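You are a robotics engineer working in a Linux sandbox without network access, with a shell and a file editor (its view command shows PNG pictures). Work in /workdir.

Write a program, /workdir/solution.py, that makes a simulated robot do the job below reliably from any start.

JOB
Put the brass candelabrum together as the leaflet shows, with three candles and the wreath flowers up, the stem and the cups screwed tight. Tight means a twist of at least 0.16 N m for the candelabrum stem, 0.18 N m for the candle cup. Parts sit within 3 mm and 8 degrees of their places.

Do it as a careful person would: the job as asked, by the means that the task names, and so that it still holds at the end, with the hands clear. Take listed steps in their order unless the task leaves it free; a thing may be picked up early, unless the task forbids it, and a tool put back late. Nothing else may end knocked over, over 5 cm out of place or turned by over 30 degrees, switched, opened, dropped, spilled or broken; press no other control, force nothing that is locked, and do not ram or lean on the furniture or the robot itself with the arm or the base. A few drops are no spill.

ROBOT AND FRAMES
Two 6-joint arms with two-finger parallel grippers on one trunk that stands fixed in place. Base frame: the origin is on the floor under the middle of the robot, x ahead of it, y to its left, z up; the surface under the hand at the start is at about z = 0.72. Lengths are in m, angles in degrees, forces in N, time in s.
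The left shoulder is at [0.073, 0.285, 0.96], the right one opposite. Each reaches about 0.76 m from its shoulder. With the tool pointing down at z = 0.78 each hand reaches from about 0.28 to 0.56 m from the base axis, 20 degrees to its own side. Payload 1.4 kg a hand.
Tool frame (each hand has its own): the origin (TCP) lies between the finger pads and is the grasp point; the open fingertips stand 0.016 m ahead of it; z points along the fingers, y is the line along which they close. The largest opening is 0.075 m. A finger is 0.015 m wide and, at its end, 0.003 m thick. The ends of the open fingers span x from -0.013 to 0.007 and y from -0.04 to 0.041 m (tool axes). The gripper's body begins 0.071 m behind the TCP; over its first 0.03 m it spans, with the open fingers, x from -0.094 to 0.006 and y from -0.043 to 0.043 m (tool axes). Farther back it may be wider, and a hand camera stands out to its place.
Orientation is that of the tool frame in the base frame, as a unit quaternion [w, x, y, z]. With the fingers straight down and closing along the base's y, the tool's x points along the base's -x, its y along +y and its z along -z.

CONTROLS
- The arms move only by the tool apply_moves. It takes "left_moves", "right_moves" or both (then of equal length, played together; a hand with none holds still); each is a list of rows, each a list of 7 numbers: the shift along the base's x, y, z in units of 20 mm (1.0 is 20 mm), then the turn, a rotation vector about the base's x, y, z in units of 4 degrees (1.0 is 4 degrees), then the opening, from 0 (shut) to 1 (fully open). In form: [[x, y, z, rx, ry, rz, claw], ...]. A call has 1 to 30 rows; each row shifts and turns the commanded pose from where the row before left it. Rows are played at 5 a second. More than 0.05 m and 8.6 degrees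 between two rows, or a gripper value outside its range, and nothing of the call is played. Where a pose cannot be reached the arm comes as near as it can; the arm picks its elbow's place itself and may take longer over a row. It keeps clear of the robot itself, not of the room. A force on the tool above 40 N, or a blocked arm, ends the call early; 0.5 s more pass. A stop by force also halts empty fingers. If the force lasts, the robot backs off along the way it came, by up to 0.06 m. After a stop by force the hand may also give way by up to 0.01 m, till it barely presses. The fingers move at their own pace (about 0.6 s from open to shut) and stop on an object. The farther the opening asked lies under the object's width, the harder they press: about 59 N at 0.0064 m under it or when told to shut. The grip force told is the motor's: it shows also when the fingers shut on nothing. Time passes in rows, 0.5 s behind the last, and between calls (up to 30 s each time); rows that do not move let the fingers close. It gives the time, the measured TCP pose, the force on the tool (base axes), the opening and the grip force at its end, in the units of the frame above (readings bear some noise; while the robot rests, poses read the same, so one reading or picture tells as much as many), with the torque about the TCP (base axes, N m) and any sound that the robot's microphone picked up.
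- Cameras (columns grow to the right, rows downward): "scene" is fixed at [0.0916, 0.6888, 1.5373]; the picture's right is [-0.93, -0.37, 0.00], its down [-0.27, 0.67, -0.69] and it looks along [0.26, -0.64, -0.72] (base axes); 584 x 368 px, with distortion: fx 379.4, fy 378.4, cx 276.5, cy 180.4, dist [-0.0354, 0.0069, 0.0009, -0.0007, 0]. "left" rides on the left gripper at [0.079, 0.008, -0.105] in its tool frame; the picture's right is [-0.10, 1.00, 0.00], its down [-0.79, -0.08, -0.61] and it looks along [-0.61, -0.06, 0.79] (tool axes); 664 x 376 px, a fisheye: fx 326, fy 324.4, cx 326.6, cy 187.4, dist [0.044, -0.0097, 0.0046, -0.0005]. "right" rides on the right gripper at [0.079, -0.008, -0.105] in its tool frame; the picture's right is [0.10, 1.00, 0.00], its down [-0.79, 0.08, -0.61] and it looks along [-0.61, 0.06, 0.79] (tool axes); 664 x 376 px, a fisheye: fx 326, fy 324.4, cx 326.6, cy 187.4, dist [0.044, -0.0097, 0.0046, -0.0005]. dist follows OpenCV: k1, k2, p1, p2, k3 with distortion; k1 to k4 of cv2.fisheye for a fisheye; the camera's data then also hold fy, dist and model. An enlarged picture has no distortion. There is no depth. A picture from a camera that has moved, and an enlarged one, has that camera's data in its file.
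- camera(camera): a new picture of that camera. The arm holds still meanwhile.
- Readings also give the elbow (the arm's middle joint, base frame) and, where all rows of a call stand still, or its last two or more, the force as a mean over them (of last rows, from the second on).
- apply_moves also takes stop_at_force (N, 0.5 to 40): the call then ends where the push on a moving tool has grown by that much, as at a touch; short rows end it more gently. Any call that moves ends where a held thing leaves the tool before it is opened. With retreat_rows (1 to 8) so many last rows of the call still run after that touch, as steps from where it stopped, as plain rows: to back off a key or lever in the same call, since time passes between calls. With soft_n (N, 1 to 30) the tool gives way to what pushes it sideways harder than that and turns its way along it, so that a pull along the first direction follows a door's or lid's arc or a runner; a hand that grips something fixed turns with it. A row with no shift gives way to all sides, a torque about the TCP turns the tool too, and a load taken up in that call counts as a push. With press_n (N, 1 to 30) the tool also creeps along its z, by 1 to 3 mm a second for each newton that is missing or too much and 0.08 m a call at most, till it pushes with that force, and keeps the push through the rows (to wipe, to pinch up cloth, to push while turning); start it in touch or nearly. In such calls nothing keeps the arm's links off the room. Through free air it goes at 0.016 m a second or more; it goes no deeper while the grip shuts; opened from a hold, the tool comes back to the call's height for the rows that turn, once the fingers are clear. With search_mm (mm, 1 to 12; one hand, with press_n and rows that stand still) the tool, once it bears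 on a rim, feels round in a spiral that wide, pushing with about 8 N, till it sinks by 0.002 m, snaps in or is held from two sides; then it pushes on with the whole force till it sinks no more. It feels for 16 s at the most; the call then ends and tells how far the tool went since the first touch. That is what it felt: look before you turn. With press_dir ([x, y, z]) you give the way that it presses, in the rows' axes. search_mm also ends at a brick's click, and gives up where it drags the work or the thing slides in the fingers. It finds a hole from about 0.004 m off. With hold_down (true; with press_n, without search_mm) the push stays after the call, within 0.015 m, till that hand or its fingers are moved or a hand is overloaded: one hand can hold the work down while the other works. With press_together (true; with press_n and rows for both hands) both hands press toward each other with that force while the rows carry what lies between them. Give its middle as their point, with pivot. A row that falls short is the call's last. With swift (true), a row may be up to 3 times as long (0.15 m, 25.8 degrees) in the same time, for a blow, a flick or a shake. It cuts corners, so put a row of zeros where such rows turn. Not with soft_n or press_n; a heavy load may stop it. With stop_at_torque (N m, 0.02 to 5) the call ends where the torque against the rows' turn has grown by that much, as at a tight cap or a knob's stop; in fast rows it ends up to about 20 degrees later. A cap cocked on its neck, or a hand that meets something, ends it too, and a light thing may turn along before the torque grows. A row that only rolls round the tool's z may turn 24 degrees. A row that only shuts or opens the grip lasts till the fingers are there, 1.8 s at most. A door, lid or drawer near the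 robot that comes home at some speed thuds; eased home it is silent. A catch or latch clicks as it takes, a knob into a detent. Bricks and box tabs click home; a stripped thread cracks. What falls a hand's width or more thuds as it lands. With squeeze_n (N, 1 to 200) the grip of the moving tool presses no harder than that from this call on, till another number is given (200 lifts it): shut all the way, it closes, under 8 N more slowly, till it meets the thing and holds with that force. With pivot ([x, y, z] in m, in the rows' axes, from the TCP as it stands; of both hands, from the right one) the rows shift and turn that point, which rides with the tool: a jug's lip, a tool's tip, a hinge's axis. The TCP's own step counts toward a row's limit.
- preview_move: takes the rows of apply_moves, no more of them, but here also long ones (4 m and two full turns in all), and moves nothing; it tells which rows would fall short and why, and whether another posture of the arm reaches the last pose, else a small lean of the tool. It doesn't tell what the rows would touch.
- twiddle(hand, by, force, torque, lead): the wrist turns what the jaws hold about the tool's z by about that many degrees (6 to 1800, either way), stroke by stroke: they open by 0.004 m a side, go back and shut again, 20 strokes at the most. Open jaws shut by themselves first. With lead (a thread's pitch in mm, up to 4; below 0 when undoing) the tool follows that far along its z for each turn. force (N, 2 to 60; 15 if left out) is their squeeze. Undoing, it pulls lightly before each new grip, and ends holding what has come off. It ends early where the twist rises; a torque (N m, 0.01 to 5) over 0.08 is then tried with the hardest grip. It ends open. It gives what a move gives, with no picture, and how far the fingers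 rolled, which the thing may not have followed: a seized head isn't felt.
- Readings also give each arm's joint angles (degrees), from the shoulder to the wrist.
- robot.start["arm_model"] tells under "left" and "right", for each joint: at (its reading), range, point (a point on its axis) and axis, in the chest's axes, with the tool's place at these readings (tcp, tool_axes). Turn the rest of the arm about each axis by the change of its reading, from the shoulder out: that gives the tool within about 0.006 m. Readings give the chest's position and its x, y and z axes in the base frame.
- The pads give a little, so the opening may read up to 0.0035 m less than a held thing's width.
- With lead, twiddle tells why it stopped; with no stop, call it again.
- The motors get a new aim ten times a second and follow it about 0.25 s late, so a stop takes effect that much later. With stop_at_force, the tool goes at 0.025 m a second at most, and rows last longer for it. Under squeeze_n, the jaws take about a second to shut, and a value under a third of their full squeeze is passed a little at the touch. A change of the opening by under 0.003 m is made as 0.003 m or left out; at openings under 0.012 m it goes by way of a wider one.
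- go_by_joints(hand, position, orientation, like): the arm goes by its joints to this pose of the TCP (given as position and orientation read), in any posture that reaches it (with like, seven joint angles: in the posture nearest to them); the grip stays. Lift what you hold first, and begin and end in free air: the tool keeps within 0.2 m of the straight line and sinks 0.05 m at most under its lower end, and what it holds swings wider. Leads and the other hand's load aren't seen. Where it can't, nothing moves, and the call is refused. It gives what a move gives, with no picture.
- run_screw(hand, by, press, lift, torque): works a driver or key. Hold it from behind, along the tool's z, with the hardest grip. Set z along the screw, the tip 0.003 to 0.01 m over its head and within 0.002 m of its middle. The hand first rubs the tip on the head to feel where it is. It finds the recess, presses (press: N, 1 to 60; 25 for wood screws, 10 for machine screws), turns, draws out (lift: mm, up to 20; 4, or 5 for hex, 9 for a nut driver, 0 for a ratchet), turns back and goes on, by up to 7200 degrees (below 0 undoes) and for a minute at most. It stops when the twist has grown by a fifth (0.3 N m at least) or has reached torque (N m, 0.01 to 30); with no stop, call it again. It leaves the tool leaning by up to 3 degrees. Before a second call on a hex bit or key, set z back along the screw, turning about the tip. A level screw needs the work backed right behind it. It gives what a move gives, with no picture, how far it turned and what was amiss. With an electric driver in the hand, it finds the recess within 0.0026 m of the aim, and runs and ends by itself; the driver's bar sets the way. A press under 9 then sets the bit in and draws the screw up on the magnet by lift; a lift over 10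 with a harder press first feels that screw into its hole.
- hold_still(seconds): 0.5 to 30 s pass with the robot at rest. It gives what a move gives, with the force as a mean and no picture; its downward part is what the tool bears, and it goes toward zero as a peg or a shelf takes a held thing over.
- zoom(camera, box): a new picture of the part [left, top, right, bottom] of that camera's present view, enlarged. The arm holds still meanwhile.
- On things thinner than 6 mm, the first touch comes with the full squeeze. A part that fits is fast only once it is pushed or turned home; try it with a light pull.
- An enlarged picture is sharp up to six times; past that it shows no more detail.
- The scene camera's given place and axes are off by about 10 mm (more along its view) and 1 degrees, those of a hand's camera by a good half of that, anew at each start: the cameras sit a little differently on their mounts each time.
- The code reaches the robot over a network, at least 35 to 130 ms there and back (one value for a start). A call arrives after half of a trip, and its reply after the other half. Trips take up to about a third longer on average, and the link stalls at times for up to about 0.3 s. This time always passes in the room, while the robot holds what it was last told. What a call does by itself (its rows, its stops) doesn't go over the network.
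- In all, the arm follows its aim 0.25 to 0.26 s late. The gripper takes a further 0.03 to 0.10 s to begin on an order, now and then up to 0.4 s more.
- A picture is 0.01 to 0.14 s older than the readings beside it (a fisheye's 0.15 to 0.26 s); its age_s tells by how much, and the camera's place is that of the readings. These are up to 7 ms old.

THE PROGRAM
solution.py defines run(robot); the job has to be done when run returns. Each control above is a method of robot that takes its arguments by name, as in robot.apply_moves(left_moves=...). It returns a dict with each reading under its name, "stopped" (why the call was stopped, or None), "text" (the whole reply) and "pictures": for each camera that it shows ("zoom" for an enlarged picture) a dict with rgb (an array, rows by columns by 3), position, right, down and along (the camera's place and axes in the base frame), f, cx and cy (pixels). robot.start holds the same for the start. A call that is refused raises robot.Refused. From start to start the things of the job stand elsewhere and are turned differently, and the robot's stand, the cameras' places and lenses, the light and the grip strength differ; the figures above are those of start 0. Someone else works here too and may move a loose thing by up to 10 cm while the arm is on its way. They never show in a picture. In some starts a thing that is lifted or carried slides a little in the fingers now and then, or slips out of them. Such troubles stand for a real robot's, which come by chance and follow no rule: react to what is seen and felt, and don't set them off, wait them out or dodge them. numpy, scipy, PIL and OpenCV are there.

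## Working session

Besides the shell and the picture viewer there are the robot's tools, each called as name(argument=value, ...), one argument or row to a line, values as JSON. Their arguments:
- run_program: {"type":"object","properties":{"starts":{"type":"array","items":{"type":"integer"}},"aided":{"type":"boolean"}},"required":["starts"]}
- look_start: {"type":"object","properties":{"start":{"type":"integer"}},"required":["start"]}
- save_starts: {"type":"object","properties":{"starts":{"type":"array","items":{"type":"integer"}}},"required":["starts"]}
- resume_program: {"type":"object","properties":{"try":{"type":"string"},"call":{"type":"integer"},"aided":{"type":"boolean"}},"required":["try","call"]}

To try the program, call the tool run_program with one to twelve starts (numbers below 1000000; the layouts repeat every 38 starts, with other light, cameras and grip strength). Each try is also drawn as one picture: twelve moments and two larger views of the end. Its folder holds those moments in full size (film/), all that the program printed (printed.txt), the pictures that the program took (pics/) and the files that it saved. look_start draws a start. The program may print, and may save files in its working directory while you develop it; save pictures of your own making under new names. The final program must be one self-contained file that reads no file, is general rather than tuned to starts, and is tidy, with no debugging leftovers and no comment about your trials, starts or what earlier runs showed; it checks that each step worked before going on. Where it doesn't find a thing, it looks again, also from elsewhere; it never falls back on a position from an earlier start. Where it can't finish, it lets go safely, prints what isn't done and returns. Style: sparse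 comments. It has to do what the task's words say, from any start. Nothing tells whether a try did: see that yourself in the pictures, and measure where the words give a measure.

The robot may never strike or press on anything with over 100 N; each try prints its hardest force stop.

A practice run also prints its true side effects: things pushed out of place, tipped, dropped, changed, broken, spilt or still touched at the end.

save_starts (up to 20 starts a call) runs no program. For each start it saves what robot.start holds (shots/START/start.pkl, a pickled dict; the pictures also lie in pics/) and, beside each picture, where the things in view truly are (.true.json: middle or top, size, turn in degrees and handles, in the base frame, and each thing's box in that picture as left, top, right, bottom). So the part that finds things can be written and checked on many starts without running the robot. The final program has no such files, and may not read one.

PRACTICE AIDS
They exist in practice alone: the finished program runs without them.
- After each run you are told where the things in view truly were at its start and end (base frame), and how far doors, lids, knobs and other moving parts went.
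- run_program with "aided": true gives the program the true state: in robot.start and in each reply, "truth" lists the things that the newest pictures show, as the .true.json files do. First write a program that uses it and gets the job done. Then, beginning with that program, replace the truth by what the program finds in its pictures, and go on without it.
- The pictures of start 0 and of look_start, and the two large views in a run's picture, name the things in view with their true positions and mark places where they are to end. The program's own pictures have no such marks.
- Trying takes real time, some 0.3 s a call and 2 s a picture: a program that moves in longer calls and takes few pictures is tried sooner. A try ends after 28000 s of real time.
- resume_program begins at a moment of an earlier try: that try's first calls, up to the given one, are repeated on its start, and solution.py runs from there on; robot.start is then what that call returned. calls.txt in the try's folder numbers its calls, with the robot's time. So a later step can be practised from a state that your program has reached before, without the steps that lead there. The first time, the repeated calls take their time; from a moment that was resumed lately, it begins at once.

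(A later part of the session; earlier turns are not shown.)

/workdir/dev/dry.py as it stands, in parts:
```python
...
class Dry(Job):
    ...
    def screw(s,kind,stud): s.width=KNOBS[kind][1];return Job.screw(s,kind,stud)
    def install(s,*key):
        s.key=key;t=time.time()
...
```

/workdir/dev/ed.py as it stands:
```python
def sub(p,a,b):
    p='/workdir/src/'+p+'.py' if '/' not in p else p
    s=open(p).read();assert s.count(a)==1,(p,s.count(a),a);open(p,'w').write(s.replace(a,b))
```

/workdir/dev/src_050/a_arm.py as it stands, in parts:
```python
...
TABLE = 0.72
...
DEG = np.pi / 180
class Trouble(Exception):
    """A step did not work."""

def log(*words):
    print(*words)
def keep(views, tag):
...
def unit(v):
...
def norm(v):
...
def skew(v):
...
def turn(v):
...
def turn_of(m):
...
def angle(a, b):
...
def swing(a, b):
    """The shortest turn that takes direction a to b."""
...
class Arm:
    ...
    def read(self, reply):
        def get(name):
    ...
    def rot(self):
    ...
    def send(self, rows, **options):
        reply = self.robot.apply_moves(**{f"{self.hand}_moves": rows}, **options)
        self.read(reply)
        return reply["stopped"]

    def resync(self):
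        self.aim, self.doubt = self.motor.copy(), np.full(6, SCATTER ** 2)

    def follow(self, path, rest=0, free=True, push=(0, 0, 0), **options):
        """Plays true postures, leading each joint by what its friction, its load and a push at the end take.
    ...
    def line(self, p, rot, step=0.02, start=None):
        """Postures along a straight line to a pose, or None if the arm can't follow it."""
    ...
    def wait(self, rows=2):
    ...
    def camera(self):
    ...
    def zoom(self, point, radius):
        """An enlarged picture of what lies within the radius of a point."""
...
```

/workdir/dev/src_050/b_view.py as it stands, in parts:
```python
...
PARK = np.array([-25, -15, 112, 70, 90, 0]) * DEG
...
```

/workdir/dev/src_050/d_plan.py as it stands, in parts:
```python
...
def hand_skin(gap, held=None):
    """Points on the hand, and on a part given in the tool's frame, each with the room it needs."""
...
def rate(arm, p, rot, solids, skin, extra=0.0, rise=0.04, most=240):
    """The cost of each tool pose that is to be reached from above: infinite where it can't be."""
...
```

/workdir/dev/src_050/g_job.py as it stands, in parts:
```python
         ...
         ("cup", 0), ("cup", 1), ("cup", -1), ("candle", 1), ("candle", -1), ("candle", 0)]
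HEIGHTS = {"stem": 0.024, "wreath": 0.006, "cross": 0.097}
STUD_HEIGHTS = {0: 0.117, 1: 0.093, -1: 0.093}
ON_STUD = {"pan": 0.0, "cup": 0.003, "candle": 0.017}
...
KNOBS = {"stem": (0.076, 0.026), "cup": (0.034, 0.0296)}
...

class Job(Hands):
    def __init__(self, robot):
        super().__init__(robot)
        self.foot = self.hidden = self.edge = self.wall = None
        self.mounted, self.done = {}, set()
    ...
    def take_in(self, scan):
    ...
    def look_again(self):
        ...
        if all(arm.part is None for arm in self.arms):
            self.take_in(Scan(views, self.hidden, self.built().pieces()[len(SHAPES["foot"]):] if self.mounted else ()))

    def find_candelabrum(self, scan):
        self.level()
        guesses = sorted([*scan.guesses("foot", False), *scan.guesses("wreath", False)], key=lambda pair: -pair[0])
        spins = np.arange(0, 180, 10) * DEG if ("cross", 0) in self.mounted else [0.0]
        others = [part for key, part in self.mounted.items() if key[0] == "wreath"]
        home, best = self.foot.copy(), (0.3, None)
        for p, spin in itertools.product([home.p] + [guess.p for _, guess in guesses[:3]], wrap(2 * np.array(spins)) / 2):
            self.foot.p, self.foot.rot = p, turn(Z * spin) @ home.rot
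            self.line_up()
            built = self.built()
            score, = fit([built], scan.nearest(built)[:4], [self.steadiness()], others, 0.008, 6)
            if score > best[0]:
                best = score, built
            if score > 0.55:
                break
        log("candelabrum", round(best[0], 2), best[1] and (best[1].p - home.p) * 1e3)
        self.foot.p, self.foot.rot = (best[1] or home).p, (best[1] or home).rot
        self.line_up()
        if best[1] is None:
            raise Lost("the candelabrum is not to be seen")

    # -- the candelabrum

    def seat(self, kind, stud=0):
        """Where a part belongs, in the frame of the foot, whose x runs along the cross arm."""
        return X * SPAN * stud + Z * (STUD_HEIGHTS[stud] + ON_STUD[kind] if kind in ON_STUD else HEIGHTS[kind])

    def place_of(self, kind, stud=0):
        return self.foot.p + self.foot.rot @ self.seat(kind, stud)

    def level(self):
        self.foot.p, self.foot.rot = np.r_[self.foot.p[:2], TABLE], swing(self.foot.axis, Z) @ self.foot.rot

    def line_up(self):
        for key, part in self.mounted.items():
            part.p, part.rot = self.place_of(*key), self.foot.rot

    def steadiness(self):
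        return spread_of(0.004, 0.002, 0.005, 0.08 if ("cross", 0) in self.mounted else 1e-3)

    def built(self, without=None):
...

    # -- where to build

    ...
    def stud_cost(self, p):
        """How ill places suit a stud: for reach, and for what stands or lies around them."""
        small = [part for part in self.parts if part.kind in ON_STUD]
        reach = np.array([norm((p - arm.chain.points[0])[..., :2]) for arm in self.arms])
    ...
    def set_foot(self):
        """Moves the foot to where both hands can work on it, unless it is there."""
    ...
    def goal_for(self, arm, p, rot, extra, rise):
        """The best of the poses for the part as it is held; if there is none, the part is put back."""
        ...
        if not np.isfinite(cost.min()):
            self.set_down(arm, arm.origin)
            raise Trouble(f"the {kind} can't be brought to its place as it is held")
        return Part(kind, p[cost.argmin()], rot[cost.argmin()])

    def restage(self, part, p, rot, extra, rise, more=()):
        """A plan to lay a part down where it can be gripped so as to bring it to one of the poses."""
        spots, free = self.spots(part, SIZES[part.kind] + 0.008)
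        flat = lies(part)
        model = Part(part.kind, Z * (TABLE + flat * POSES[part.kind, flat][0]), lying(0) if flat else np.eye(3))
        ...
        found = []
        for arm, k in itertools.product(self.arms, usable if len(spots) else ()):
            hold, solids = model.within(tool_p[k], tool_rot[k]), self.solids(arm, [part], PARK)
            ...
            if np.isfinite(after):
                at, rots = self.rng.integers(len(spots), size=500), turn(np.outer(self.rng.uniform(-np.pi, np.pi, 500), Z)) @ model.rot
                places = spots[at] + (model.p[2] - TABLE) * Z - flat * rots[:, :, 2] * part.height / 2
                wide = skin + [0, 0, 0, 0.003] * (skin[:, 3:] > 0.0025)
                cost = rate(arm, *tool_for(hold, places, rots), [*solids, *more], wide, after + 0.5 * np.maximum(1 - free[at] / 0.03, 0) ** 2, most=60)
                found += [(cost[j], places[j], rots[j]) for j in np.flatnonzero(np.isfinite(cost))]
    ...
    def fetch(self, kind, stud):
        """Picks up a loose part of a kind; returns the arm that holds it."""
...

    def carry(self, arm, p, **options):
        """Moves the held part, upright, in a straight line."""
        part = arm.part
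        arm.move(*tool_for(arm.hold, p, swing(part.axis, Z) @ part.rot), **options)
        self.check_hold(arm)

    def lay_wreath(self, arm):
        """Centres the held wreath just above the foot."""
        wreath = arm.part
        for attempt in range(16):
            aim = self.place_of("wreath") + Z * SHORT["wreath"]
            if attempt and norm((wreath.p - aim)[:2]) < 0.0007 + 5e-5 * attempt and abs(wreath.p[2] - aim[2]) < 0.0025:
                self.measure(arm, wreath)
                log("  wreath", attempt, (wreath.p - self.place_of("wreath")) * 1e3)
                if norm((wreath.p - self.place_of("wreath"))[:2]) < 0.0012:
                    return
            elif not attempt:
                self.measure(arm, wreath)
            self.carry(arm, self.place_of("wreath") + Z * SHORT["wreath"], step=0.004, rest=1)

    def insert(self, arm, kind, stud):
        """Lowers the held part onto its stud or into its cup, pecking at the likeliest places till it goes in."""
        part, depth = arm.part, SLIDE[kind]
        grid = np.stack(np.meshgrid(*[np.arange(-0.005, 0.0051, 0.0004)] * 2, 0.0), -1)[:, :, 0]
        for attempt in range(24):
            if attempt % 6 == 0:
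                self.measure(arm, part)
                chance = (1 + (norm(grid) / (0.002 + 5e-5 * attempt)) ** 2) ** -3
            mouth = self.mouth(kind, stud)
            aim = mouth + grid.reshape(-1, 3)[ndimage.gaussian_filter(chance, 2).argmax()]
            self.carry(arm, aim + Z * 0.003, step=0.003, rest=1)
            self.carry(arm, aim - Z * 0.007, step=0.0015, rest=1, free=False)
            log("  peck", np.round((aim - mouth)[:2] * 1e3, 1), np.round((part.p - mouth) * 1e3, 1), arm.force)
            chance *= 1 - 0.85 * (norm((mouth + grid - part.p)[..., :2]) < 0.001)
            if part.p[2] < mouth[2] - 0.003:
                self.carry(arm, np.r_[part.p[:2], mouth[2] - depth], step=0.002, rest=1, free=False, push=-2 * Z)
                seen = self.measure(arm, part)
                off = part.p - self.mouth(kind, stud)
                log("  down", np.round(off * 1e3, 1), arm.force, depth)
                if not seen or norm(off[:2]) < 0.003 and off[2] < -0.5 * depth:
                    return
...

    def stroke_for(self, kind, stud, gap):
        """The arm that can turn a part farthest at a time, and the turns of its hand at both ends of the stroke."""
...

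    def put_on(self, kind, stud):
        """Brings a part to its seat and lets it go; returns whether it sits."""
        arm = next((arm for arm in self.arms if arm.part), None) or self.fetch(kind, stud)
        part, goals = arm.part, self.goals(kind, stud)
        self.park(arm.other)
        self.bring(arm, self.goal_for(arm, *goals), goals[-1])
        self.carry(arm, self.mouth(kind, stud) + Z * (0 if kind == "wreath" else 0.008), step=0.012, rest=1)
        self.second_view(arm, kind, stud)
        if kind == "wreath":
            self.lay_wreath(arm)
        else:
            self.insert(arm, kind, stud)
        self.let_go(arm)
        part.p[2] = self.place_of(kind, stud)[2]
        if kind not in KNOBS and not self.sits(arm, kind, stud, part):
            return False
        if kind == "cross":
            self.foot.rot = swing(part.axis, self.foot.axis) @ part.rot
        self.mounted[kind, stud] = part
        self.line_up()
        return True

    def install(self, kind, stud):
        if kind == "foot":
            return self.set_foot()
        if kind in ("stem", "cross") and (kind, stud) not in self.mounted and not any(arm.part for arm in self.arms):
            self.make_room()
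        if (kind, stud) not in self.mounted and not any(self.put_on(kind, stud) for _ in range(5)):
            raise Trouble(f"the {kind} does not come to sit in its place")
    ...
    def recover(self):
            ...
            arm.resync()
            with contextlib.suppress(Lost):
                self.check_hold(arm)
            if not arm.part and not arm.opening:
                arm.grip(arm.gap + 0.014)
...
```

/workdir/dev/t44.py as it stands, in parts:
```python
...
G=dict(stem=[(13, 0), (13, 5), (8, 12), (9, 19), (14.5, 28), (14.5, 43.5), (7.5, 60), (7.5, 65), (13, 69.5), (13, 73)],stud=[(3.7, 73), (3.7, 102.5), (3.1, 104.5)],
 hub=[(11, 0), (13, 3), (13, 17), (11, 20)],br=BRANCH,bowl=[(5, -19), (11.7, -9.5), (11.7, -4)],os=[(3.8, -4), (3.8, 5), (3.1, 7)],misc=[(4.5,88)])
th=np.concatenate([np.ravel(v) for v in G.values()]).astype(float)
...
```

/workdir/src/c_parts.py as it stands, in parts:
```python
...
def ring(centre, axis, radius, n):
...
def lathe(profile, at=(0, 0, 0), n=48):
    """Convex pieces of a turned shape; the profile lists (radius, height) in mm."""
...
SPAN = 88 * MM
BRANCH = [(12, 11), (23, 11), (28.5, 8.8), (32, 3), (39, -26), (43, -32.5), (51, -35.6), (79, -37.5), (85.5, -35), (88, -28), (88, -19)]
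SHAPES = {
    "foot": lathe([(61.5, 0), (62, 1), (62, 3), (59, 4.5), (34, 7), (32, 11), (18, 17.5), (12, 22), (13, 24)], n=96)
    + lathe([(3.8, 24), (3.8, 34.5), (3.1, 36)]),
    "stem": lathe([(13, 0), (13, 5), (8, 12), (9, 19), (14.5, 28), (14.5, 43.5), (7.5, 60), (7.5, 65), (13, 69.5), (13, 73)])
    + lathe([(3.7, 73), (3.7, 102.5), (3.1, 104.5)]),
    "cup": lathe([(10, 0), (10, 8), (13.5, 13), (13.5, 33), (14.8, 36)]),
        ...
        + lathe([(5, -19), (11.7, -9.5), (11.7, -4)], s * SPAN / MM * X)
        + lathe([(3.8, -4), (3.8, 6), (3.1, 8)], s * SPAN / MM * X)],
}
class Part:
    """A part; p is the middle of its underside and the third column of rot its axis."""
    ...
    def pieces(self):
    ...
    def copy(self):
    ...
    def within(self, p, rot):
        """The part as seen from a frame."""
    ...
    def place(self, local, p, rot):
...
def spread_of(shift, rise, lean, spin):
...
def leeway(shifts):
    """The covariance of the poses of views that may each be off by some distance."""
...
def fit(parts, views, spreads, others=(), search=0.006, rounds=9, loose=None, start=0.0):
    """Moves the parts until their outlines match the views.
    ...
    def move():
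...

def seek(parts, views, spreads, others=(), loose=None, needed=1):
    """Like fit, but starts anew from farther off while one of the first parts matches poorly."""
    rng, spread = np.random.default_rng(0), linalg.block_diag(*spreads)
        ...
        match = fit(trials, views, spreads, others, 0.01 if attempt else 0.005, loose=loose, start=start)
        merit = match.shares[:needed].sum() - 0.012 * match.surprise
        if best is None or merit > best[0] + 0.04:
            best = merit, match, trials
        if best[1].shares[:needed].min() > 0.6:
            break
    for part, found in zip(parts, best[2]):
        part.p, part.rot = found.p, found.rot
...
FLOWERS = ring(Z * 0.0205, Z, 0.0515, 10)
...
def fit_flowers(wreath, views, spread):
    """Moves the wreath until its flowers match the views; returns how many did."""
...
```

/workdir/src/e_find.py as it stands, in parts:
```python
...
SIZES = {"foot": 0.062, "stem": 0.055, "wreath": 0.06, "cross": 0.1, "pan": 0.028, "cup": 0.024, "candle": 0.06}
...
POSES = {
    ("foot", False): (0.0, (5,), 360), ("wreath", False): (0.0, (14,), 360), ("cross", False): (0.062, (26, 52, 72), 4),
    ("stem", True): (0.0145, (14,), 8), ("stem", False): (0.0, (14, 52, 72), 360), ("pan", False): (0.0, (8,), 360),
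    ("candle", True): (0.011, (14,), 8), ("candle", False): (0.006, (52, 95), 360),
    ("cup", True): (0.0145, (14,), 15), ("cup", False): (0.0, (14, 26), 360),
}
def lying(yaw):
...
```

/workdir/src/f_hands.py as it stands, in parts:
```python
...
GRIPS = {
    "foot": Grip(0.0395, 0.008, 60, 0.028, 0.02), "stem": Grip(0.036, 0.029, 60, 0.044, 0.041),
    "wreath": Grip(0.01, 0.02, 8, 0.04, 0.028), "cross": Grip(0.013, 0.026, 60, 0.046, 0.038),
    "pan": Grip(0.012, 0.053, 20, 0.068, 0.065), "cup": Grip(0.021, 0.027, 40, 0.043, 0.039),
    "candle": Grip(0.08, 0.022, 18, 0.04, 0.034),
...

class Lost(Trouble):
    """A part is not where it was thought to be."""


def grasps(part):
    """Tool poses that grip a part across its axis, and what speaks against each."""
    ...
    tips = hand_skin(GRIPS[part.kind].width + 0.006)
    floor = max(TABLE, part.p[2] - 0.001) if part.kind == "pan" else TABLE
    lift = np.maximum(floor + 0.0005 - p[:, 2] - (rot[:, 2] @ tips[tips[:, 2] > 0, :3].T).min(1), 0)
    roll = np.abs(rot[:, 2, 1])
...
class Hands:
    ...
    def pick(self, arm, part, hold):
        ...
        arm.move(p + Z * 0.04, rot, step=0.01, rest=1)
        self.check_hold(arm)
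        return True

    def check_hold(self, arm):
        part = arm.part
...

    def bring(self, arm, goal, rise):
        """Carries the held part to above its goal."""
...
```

```bash
cd /workdir && python3 - <<'E'
exec(open('dev/ed.py').read())
def cut(f,a,b,new):
    p=f'src/{f}.py';s=open(p).read();i=s.index(a);j=s.index(b,i);open(p,'w').write(s[:i]+new+s[j:])
open('dev/ed.py','a').write('''
def cut(f,a,b,new):
    p=f'/workdir/src/{f}.py';s=open(p).read();assert s.count(a)==1,a;i=s.index(a);j=s.index(b,i);open(p,'w').write(s[:i]+new+s[j:])
''')
sub('a_arm','''def log(*words)''','''class Lost(Trouble):
    """A part is not where it was thought to be."""


def log(*words)''')
sub('f_hands','''class Lost(Trouble):
    """A part is not where it was thought to be."""


''','')
sub('a_arm','''        self.read(reply)
        return reply["stopped"]''','''        self.read(reply)
        part = self.part
        if part and ("left the tool" in str(reply["stopped"]) or self.gap < GRIPS[part.kind].width * 0.45):
            self.part = self.hold = None
            self.resync()
            raise Lost(f"the {part.kind} slipped out")
        return reply["stopped"]''')
cut('f_hands','    def check_hold(','    def bring(','')
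s=open('src/f_hands.py').read().replace('        self.check_hold(arm)\n','');open('src/f_hands.py','w').write(s)
sub('g_job','''            with contextlib.suppress(Lost):
                self.check_hold(arm)
''','''            with contextlib.suppress(Lost):
                arm.wait()
''')
sub('g_job','        self.check_hold(arm)\n','')
cut('c_parts','BRANCH = ','SHAPES = ','''BRANCH = [(12, 11), (22.9, 10.8), (28.6, 8.3), (32.1, 3.2), (39.6, -25), (43.3, -31.1), (50.8, -35), (79, -37.4), (85.4, -34.9),
          (88, -28.8), (88, -18)]
''')
sub('c_parts','''(14.5, 28), (14.5, 43.5), (7.5, 60), (7.5, 65), (13, 69.5), (13, 73)])
    + lathe([(3.7, 73), (3.7, 102.5), (3.1, 104.5)]),''','''(14.5, 27.5), (14.5, 43), (7.5, 60), (7.5, 66), (13, 70), (13, 73)])
    + lathe([(3.7, 73), (3.7, 102.5), (3, 104)]),''')
sub('c_parts','''[(11, 0), (13, 3), (13, 17), (11, 20)]''','''[(11, 0), (13, 2.5), (13, 17), (11, 20)]''')
sub('c_parts','''[(5, -19), (11.7, -9.5), (11.7, -4)]''','''[(4.7, -18.5), (11, -10), (11, -4)]''')
sub('c_parts','''[(3.8, -4), (3.8, 6), (3.1, 8)]''','''[(3.8, -4), (3.8, 5.5), (3, 7)]''')
sub('f_hands','''    floor = max(TABLE, part.p[2] - 0.001) if part.kind == "pan" else TABLE
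''','''    floor = max(TABLE, part.p[2] + {"pan": -0.001, "foot": 0.0265}.get(part.kind, -1))
''')
sub('f_hands','"foot": Grip(0.0395,','"foot": Grip(0.041,')
sub('f_hands','Grip(0.012, 0.053, 20,','Grip(0.012, 0.0515, 60,')
sub('f_hands','Grip(0.021, 0.027, 40,','Grip(0.023, 0.027, 60,')
cut('g_job','HEIGHTS = {"stem"','KNOBS = ','''HEIGHTS = {"stem": 0.024, "wreath": 0.006, "cross": 0.097, "pan": 0.117, "cup": 0.12, "candle": 0.134}
THREEFOLD = ("pan", "cup", "candle")
SLIDE = {"stem": 0.008, "wreath": 0.008, "cross": 0.031, "pan": 0.009, "cup": 0.004, "candle": 0.022}
SHORT = {"stem": 0.004, "wreath": 0.004, "cross": 0.0, "pan": 0.002, "cup": 0.004, "candle": 0.0}
''')
sub('g_job','''class Job(Hands):
    def __init__(self, robot):
        super().__init__(robot)
        self.foot = self.hidden =''','''def seat(kind, stud):
    """Where a part belongs: in the frame of the foot or, on an outer stud, in that of the cross arm."""
    return X * SPAN * stud + Z * (HEIGHTS[kind] - 0.121 * abs(stud))


def upright(rot):
    return swing(rot[:, 2], Z) @ rot


class Job(Hands):
    def __init__(self, robot):
        super().__init__(robot)
        self.foot = self.site = self.hidden =''')
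sub('g_job','part.kind in ON_STUD]','part.kind in THREEFOLD]')
sub('g_job','''            self.take_in(Scan(views, self.hidden, self.built().pieces()[len(SHAPES["foot"]):] if self.mounted else ()))''',
'''            self.take_in(Scan(views, self.hidden, [piece for part in self.mounted.values() if part.kind != "wreath" for piece in part.pieces()]))''')
cut('g_job','    def find_candelabrum(','    # -- where to build','''    def find_candelabrum(self, scan):
        guesses = sorted([*scan.guesses("foot", False), *scan.guesses("wreath", False)], key=lambda pair: -pair[0])
        spins = sorted(YAWS[9:27], key=abs) if self.cross else [0.0]
        others = [part for part in self.mounted.values() if part.kind == "wreath"]
        home, best = self.built(), (0.3, None)
        for p, spin in itertools.product([self.foot.p] + [guess.p for _, guess in guesses[:3]], spins):
            self.stand(np.r_[p[:2], TABLE], np.eye(3), turn(Z * spin) @ upright(home[-1].rot))
            built = self.built()
            score = fit(built, scan.nearest(built[0]), [self.steadiness(0.006, 0.1)], others, 0.008, 7).shares.mean()
            if score > best[0]:
                best = score, built
            if score > 0.6:
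                break
        log("candelabrum", round(best[0], 2), best[1] and (best[1][0].p - home[0].p) * 1e3)
        built = best[1] or home
        self.stand(built[0].p, built[0].rot, built[-1].rot)
        self.site = self.foot.copy()
        if best[1] is None:
            raise Lost("the candelabrum is not to be seen")

    # -- the candelabrum

    @property
    def cross(self):
        return self.mounted.get(("cross", 0))

    def base(self, stud):
        return self.cross if stud else self.foot

    def place_of(self, kind, stud=0):
        return self.base(stud).p + self.base(stud).rot @ seat(kind, stud)

    def mouth(self, kind, stud):
        """Where a part first meets its stud or cup."""
        return self.place_of(kind, stud) + self.base(stud).axis * (SLIDE[kind] + SHORT[kind])

    def stand(self, p, rot, cross_rot=None):
        """Notes the pose of the foot and the turn of the cross arm; what is on them follows."""
        self.foot.p, self.foot.rot = p, rot
        for (kind, stud), part in self.mounted.items():
            part.p = self.place_of(kind, stud)
            part.rot = self.base(stud).rot if kind != "cross" else part.rot if cross_rot is None else cross_rot

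    def built(self, without=None):
        """The foot and, once it is on, the cross arm, each as one part with the brass and wax that it bears."""
        shapes = {self.foot: [*SHAPES["foot"]], self.cross: [*SHAPES["cross"]]}
        for (kind, stud), part in self.mounted.items():
            if kind not in ("wreath", "cross") and part is not without:
                shapes[self.base(stud)] += [piece + seat(kind, stud) for piece in SHAPES[kind]]
        return [Part(base.kind, base.p, base.rot, shape) for base, shape in shapes.items() if base]

    def steadiness(self, shift, spin):
        """The covariance of the built parts; the cross arm rocks on the stem until the middle cup is tight."""
        trunk, *crown = self.built()
        spread = spread_of(shift, min(shift, 0.002), 0.005, 1e-3)
        if not crown:
            return spread
        link = np.eye(12)
        link[6:, :6], link[6:9, 3:6] = np.eye(6), -skew(crown[0].middle - trunk.middle)
        return link @ linalg.block_diag(spread, spread_of(4e-4, 3e-4, 0.01 if ("cup", 0) in self.done else 0.035, spin)) @ link.T

    def close_up(self, arm, part):
        if part.kind == "wreath":
            return arm.zoom(part.middle, SIZES["wreath"] + 0.015)
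        return arm.zoom(part.at(min(part.height / 4, 0.02)) + (self.foot.p - part.p) * [0.2, 0.2, 0], max(SIZES[part.kind] + 0.005, 0.06))

    def measure(self, arm, part, stud, views=None, doubt=1.0):
        """Finds the candelabrum and a part near it in close-ups; returns the covariance of their offset."""
        views = views or [self.close_up(hand, part) for hand in self.arms]
        keep(views, part.kind)
        loose = leeway([1e-5 if v.hand == arm.hand else 1.3e-3 for v in views])
        wreath, held = part.kind == "wreath", arm.part is part
        built, seen = self.built(part), part.copy()
        brass = (self.foot, *self.mounted.values(), part)
        others = [other for other in self.parts if other not in brass or other.kind == "wreath"]
        spreads = [spread_of(0.003, 0.003, 0.05, 0.1 if part.kind == "cross" else 1e-3), self.steadiness(0.002 * doubt, 0.05)]
        if wreath:
            match = seek(built, views, spreads[1:], others, loose)
            for v in views:
                v.p, v.rot = v.fitted
            flowers = fit_flowers(seen, views, spread_of(0.004, 0.002, 0.04, 1) if held else spread_of(0.005, 0.001, 0.01, 1))
            shares, offset = [flowers / 8, *match.shares], np.zeros((3, 3))
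        else:
            if held:
                tool = linalg.block_diag(arm.rot, arm.rot)
                spreads[0] = tool * np.square([3e-3 * doubt, 4e-4, 3e-3 * doubt, 0.015, 0.08, 0.015]) @ tool.T
            match = seek([seen, *built], views, spreads, others, loose, [0, len(built)])
            base, effect = built[abs(stud)], np.zeros((3, len(match.covariance)))
            effect[:, :6] = np.c_[np.eye(3), -skew(seen.p - seen.middle)]
            effect[:, 6 + 6 * abs(stud):][:, :6] = -np.c_[np.eye(3), -skew(seen.p - base.middle)]
            shares, offset = match.shares, effect @ match.covariance @ effect.T
        log("  measure", part.kind, len(views), np.round(shares, 2), round(match.surprise, 1), "sd", np.round(np.sqrt(np.diag(offset)) * 1e3, 1), "hold", np.round((seen.middle - part.middle) @ arm.rot * 1e3, 1), np.round(turn_of(swing(part.axis, seen.axis)) @ arm.rot / DEG, 1), "base", np.round((built[0].at(0.1) - self.foot.at(0.1)) * 1e3, 1), self.cross and np.round(turn_of(self.cross.rot.T @ built[-1].rot) / DEG, 1))
        if max(shares[1:]) < 0.4:
            raise Lost("the candelabrum is not where it was")
        self.stand(built[0].p, built[0].rot, built[-1].rot)
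        if stud:
            self.stand(self.foot.p + built[1].p - self.cross.p, self.foot.rot)
        if shares[0] < 0.35:
            return np.eye(3)
        part.p, part.rot = seen.p, seen.rot
        if held:
            arm.hold = seen.within(*arm.pose)
        return offset

    def second_view(self, arm, part, stud, weak):
        """Sets the other hand's camera to look at a seat, across the direction that is least known."""
        skip = [self.foot, part] + [other for key, other in self.mounted.items() if key[1] == stud or key[0] == "cross"]
        if part.kind == "wreath":
            return self.watch(arm.other, self.place_of("wreath") + FLOWERS, (46, 62), skip[:2])
        points = np.vstack([ring(self.mouth(part.kind, stud) + Z * h, Z, 0.016, 4) for h in (-0.012, 0.004, 0.016)])
        row = (self.cross or part).rot[:, 0] * (part.kind != "stem")
        before = unit(part.p - arm.other.camera()[0])

        def awkward(along):
            same = np.maximum(along @ before, 0) ** 16
            return 3 * (along @ weak) ** 2 + 0.7 * (1 - np.abs(along @ arm.rot[:, 1])) - 1.5 * along[:, 2] + 2 * (along @ row) ** 6 + 2 * same

        self.watch(arm.other, points, (10, 50), skip, awkward)

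    def locate(self, arm, part, stud, within=0.0006):
        """Looks from more and more places, till it is known well enough where a part is against its seat."""
        self.stand(self.site.p, self.site.rot)
        views, weak = [self.close_up(arm, part)], unit(part.p - arm.camera()[0])
        for _ in range(3):
            self.second_view(arm, part, stud, weak)
            views.append(self.close_up(arm.other, part))
            variances, ways = np.linalg.eigh(self.measure(arm, part, stud, views))
            if variances[-1] < within ** 2:
                self.site.p = np.r_[(self.site.p + self.foot.at(0.1 if self.mounted else 0))[:2] / 2, (self.site.p + self.foot.p)[2] / 2]
                break
            weak = ways[:, -1] if variances[-1] < 1 else weak
        if variances[-1] > 0.003 ** 2:
            raise Lost(f"the {part.kind} is not to be seen at its place")

    def sits(self, arm, part, stud):
        """Whether a part that has been let go is seen in its place."""
        if np.trace(self.measure(arm, part, stud)) > 0.001 ** 2:
            self.locate(arm, part, stud, 0.001)
        off = part.p - self.place_of(part.kind, stud)
        log("  sits", part.kind, off * 1e3, round(angle(part.axis, Z) / DEG, 1))
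        return norm(off[:2]) < 0.002 + 0.001 * (part.kind != "wreath") and off[2] < 0.003 and angle(part.axis, self.base(stud).axis) < 7 * DEG

''')
sub('c_parts','''def seek(parts, views, spreads, others=(), loose=None, needed=1):
    """Like fit, but starts anew from farther off while one of the first parts matches poorly."""''','''def seek(parts, views, spreads, others=(), loose=None, needed=(0,)):
    """Like fit, but starts anew from farther off while one of the needed parts matches poorly."""''')
sub('c_parts','''        merit = match.shares[:needed].sum() - 0.012 * match.surprise
        if best is None or merit > best[0] + 0.04:
            best = merit, match, trials
        if best[1].shares[:needed].min() > 0.6:
            break
''','''        merit = match.shares[list(needed)].sum() - 0.012 * match.surprise
        if best is None or merit > best[0] + 0.04:
            best = merit, match, trials, [v.fitted for v in views]
        if best[1].shares[list(needed)].min() > 0.6:
            break
    for v, pose in zip(views, best[3]):
        v.fitted = pose
''')
cut('g_job','    def carry(','    def stroke_for(','''    def carry(self, arm, p, **options):
        """Moves the held part, upright, in a straight line."""
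        arm.move(*tool_for(arm.hold, p, upright(arm.part.rot)), **options)

    def lay_wreath(self, arm):
        """Centres the held wreath just above the foot."""
        wreath = arm.part
        self.locate(arm, wreath, 0)
        for attempt in range(16):
            aim = self.place_of("wreath") + Z * SHORT["wreath"]
            self.carry(arm, aim, step=0.004, rest=1)
            if norm((wreath.p - aim)[:2]) < 0.0007 + 5e-5 * attempt and abs(wreath.p[2] - aim[2]) < 0.0025:
                self.measure(arm, wreath, 0)
                log("  wreath", attempt, (wreath.p - self.place_of("wreath")) * 1e3)
                if norm((wreath.p - self.place_of("wreath"))[:2]) < 0.0012:
                    return

    def insert(self, arm, kind, stud):
        """Lowers the held part onto its stud or into its cup again and again; returns whether it went in."""
        part, bias = arm.part, np.zeros(3)
        rocks = kind == "pan" and stud != 0

        def offset():
            seen = np.trace(self.measure(arm, part, stud, doubt=0.4)) < 0.003 ** 2
            return part.p - self.mouth(kind, stud) if seen else np.zeros(3)

        for attempt in range(24):
            if attempt % 6 == 0:
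                self.locate(arm, part, stud, 0.0012 if kind == "candle" else 0.0006)
            elif rocks:
                offset()
            aim = self.mouth(kind, stud) - bias
            level = self.cross.p[2] + 0.007 if rocks else aim[2]
            self.carry(arm, aim + Z * 0.003, step=0.003, rest=1)
            self.carry(arm, np.r_[aim[:2], level - (0.0095 if rocks else 0.006)], step=0.0015, rest=1, free=False)
            off = offset()
            log("  peck", np.round(bias[:2] * 1e3, 1), np.round(off * 1e3, 1), arm.force)
            bias[:2] += np.clip(off[:2], -0.003, 0.003) / min(attempt + 3, 5)
            for _ in range(3):
                if off[2] > -0.0022 or norm(off[:2]) > 0.006:
                    break
                self.carry(arm, np.r_[part.p[:2], level - SLIDE[kind]], step=0.002, rest=1, free=False, push=-2 * Z * (kind != "pan"))
                off = offset()
                log("  down", np.round(off * 1e3, 1), arm.force)
                if off[2] < -max(0.3 * SLIDE[kind], 0.0025) and norm(off[:2]) < 0.005:
                    return True
            self.carry(arm, np.r_[part.p[:2], max(aim[2], level) + 0.007], step=0.004, rest=1)
        return False

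''')
cut('g_job','    def put_on(','    def install(','''    def put_on(self, kind, stud):
        """Brings a part to its seat and lets it go; returns whether it sits."""
        arm = next((arm for arm in self.arms if arm.part), None) or self.fetch(kind, stud)
        part, goals = arm.part, self.goals(kind, stud)
        self.park(arm.other)
        self.bring(arm, self.goal_for(arm, *goals), goals[-1])
        self.carry(arm, self.mouth(kind, stud) + Z * (0 if kind == "wreath" else 0.01), step=0.012, rest=1)
        if kind == "wreath":
            self.lay_wreath(arm)
        elif not self.insert(arm, kind, stud):
            self.put_aside(arm)
            raise Trouble(f"the {kind} does not go on")
        self.let_go(arm)
        part.p, part.rot = np.r_[part.p[:2], self.place_of(kind, stud)[2]], upright(part.rot)
        if kind not in KNOBS and not self.sits(arm, part, stud):
            return False
        self.mounted[kind, stud] = part
        self.stand(self.site.p, self.site.rot)
        return True

''')
sub('g_job','''        if kind == "foot":
            return self.set_foot()
''','''        if kind == "foot":
            self.set_foot()
            self.site = Part(kind, self.foot.p)
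            return
''')
sub('g_job','self.site = self.foot.copy()','self.site = Part("foot", self.foot.p)')
sub('g_job','''            self.set_down(arm, arm.origin)
            raise Trouble''','''            self.put_aside(arm)
            raise Trouble''')
sub('g_job','''                    self.set_down(arm, arm.origin)''','''                    self.put_aside(arm)''')
sub('g_job','''    def restage(''','''    def rests(self, part, flat, n=500):
        """Random poses of a part at rest on free places of the table, and how cramped each is."""
        spots, free = self.spots(part, SIZES[part.kind] + 0.008)
        if not len(spots):
            raise Trouble(f"there is no room for the {part.kind}")
        at = self.rng.integers(len(spots), size=n)
        rots = turn(np.outer(self.rng.uniform(-np.pi, np.pi, n), Z)) @ (lying(0) if flat else np.eye(3))
        places = spots[at] + flat * (Z * POSES[part.kind, flat][0] - rots[:, :, 2] * part.height / 2)
        return places, rots, 0.5 * np.maximum(1 - free[at] / 0.03, 0) ** 2

    def put_aside(self, arm):
        """Lays the held part on a free place of the table, or else back where it came from."""
        part, goal, least = arm.part, arm.origin, np.inf
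        for flat in (flat for kind, flat in POSES if kind == part.kind != "cross"):
            places, rots, cramped = self.rests(part, flat, 1500)
            cost = rate(arm, *tool_for(arm.hold, places, rots), self.solids(arm, other=PARK), hand_skin(GRIPS[part.kind].opening), cramped)
            if cost.min() < least:
                goal, least = Part(part.kind, places[cost.argmin()], rots[cost.argmin()]), cost.min()
        self.park(arm.other)
        self.withdraw(arm)
        self.set_down(arm, goal)

    def restage(''')
sub('g_job','''        spots, free = self.spots(part, SIZES[part.kind] + 0.008)
        flat = lies(part)''','''        flat = lies(part)''')
sub('g_job','usable if len(spots) else ()','usable')
cut('g_job','                at, rots = self.rng.integers(len(spots), size=500)','                wide = ','                places, rots, cramped = self.rests(part, flat)\n')
sub('g_job','after + 0.5 * np.maximum(1 - free[at] / 0.03, 0) ** 2, most=60','after + cramped, most=60')
E
grep -n "line_up\|level()\|ON_STUD\|SHORT.get\|foot.rot" src/*.py; cat dev/dry.py
```

```text
src/g_job.py:124:        self.foot.p, self.foot.rot = p, rot
src/g_job.py:182:            self.stand(self.foot.p + built[1].p - self.cross.p, self.foot.rot)
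src/g_job.py:281:        p = np.tile(self.place_of(kind, stud) + Z * SHORT.get(kind, 0), (len(rot), 1))
import sys;ARGS=sys.argv[1:]
exec(open('/workdir/dev/lib.py').read());exec(open('/workdir/dev/ykit.py').read())
import time,traceback;sys.path.insert(0,'/workdir/dev');import lay
LINES=[]
def log(*w): LINES.append(' '.join(map(str,w)))
class Refused(Exception): pass
class FR:
    Refused=Refused
    def __init__(s,n): s.start=pickle.load(open(f'/workdir/shots/{n}/start.pkl','rb'))
ST=collections.Counter()
def follow(s,path,rest=0,free=True,push=(0,0,0),**o):
    path=np.atleast_2d(path);ST['rows']+=len(path)+rest+3;ST['calls']+=1
    if np.minimum(path-LOW,HIGH-path).min()<-2*DEG: log('LIMIT',np.round(path[-1]/DEG))
    stop=None
    if 'stop_at_torque' in o:
        if o['stop_at_torque']>.2 or JOB.turned[JOB.key]>950*DEG: path=path[:1];stop='torque'
    s.motor=path[-1].copy();s.slack=np.zeros(6)
    if s.part: s.part.place(s.hold,*s.pose)
    return stop
def grip(s,opening,force=None):
    s.opening=float(np.clip(opening,0,OPENING));ST['rows']+=6;ST['calls']+=1
    s.gap=s.opening or JOB.width
Arm.follow=follow;Arm.grip=grip;Arm.wait=lambda s,rows=2:ST.update(rows=rows+3,calls=1);Arm.zoom=lambda *a:None
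class Dry(Job):
    def explore(s):
        T=lay.truth(s.n);s.parts,_=from_truth(T)
        for a in s.arms: a.follow(PARK)
        names={t['name']:t for t in T};s.foot=next(p for p in s.parts if p.kind=='foot')
        for p in s.parts:
            if p.axis[2]<.5: p.p[2]=TABLE+.0145
            if p.kind=='cross': s.fixtures+=[box([*p.p[:2],.726],[.07,.04,.006],p.rot),drum(p.at(-.06),p.at(.016),.012)]
        for k,h in(('candle block',.026),('drip pan board',.008)):
            if k in names:
                t=names[k];s.fixtures.append(box([*t['centre'][:2],TABLE+h/2],[t['size'][0]/2,t['size'][1]/2,h/2],turn(Z*t['yaw']*DEG)))
                if h<.01: s.fixtures+=[box(np.array(t['centre'])+k*.085*heading(np.array(t['yaw']*DEG)),[.006,.006,.013]) for k in(-1,0,1)]
            else: log('no',k)
        if 'drip pan board' in names:
            b=names['drip pan board'];bc=np.array(b['centre']);bx=heading(np.array(b['yaw']*DEG))
            for t in T:
                if t['name']=='drip pan' and t['tilt']>2:
                    p=min(s.parts,key=lambda p:norm(p.middle-t['centre']));d=np.array(t['centre'])-bc;d[2]=0;near=bx*np.clip(d@bx,-.085,.085);out=unit(d-near)
                    p.rot=turn(np.cross(Z,out)*t['tilt']*DEG);p.p=np.array(t['centre'])-p.axis*.0055
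        places=np.array([p.middle for p in s.parts])
        sh=np.round((names['drip pan board']['centre'][0]-.31)/.05)*.05 if 'drip pan board' in names else np.ceil((places[:,0].max()-.545)/.05)*.05
        s.edge=.167+max(sh,0);s.wall=s.edge+.385
        s.fixtures+=surroundings([s.edge]*2,s.parts)+[box((s.edge+.405+.075,.3,.85),(.007,.25,.165),turn(Y*30*DEG))]
        log('have',collections.Counter(p.kind for p in s.parts),s.edge,s.wall)
        for k,n in COUNTS.items():
            m=n-sum(p.kind==k for p in s.parts)
            for st in [st for st in STEPS if st[0]==k][::-1][:m]: s.done.add(st)
    def look_again(s):
        if s.setbacks>1: s.setbacks=9;raise Trouble('x')
    def refine(s,part,view): s.width=GRIPS[part.kind].width
    def measure(s,arm,part):
        if not arm.part: part.p=s.place_of(*s.key);part.rot=swing(part.axis,Z)@part.rot
        return True
    def screw(s,kind,stud): s.width=KNOBS[kind][1];return Job.screw(s,kind,stud)
    def install(s,*key):
        s.key=key;t=time.time()
        try: return Job.install(s,*key)
        finally: log('   time',round(time.time()-t,1))
def plan_pic(job,title=''):
    im=np.full(GRID.shape[:2]+(3,),255,np.uint8)
    for h,col in((.003,(200,200,255)),(.02,(120,120,255)),(.08,(255,0,0))):
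        m=distance(GRID+Z*h,job.fixtures+job.clutter)<0;im[m&~ndimage.binary_erosion(m)]=col
    for p in job.parts:
        m=footprint(p.pieces());im[m&~ndimage.binary_erosion(m)]=(0,0,0) if p in job.mounted.values() else (0,160,0)
        if p.kind=='cup' and lies(p): im[footprint(p.pieces()[-1:])]=(255,0,255)
    im[int((job.edge-.11)/CELL)]=0
    for a in job.arms: im[np.abs(norm((GRID-a.chain.points[0])[...,:2])-.48)<.001]=(200,200,200)
    im=np.ascontiguousarray(im[:290,20:-50][::-1,::-1]);cv2.putText(im,title,(5,20),0,.6,(0,0,0));return im
for n in map(int,ARGS[1:] if __name__=='__main__' else []):
    LINES.clear();ST.clear();JOB=Dry(FR(n));JOB.n=n;t=time.time();err=''
    try: JOB.explore();JOB.work(Refused);JOB.finish(Refused)
    except Trouble as e: err='STOP '+str(e)
    except Exception: err=traceback.format_exc()
    os.makedirs('/tmp/dry',exist_ok=True);cv2.imwrite(f'/tmp/dry/{n}.png',plan_pic(JOB,f'{n} {JOB.key}'));open(f'/tmp/dry/{n}.txt','w').write('\n'.join(LINES)+'\n')
    if ARGS[0]=='v': print('\n'.join(l for l in LINES if not any(k in l for k in('stroke','peck','down','gap','tighten','sits','wreath '))))
    print(n,'done',len(JOB.done),round(time.time()-t),'s',dict(ST),'moved' if any(l.startswith('pick foot') for l in LINES) else '',np.round(JOB.foot.p[:2],2),'restage',[l.split()[1] for l in LINES if l.startswith('restage')],'room',[l.split()[1]+('X' if 'None' in l else '') for l in LINES if l.startswith('room')],'watch',sum('watch' in l for l in LINES),sorted({l[11:] for l in LINES if l[:2] in('!!','LI')}),err if 'Trace' in err else '',flush=True)
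```

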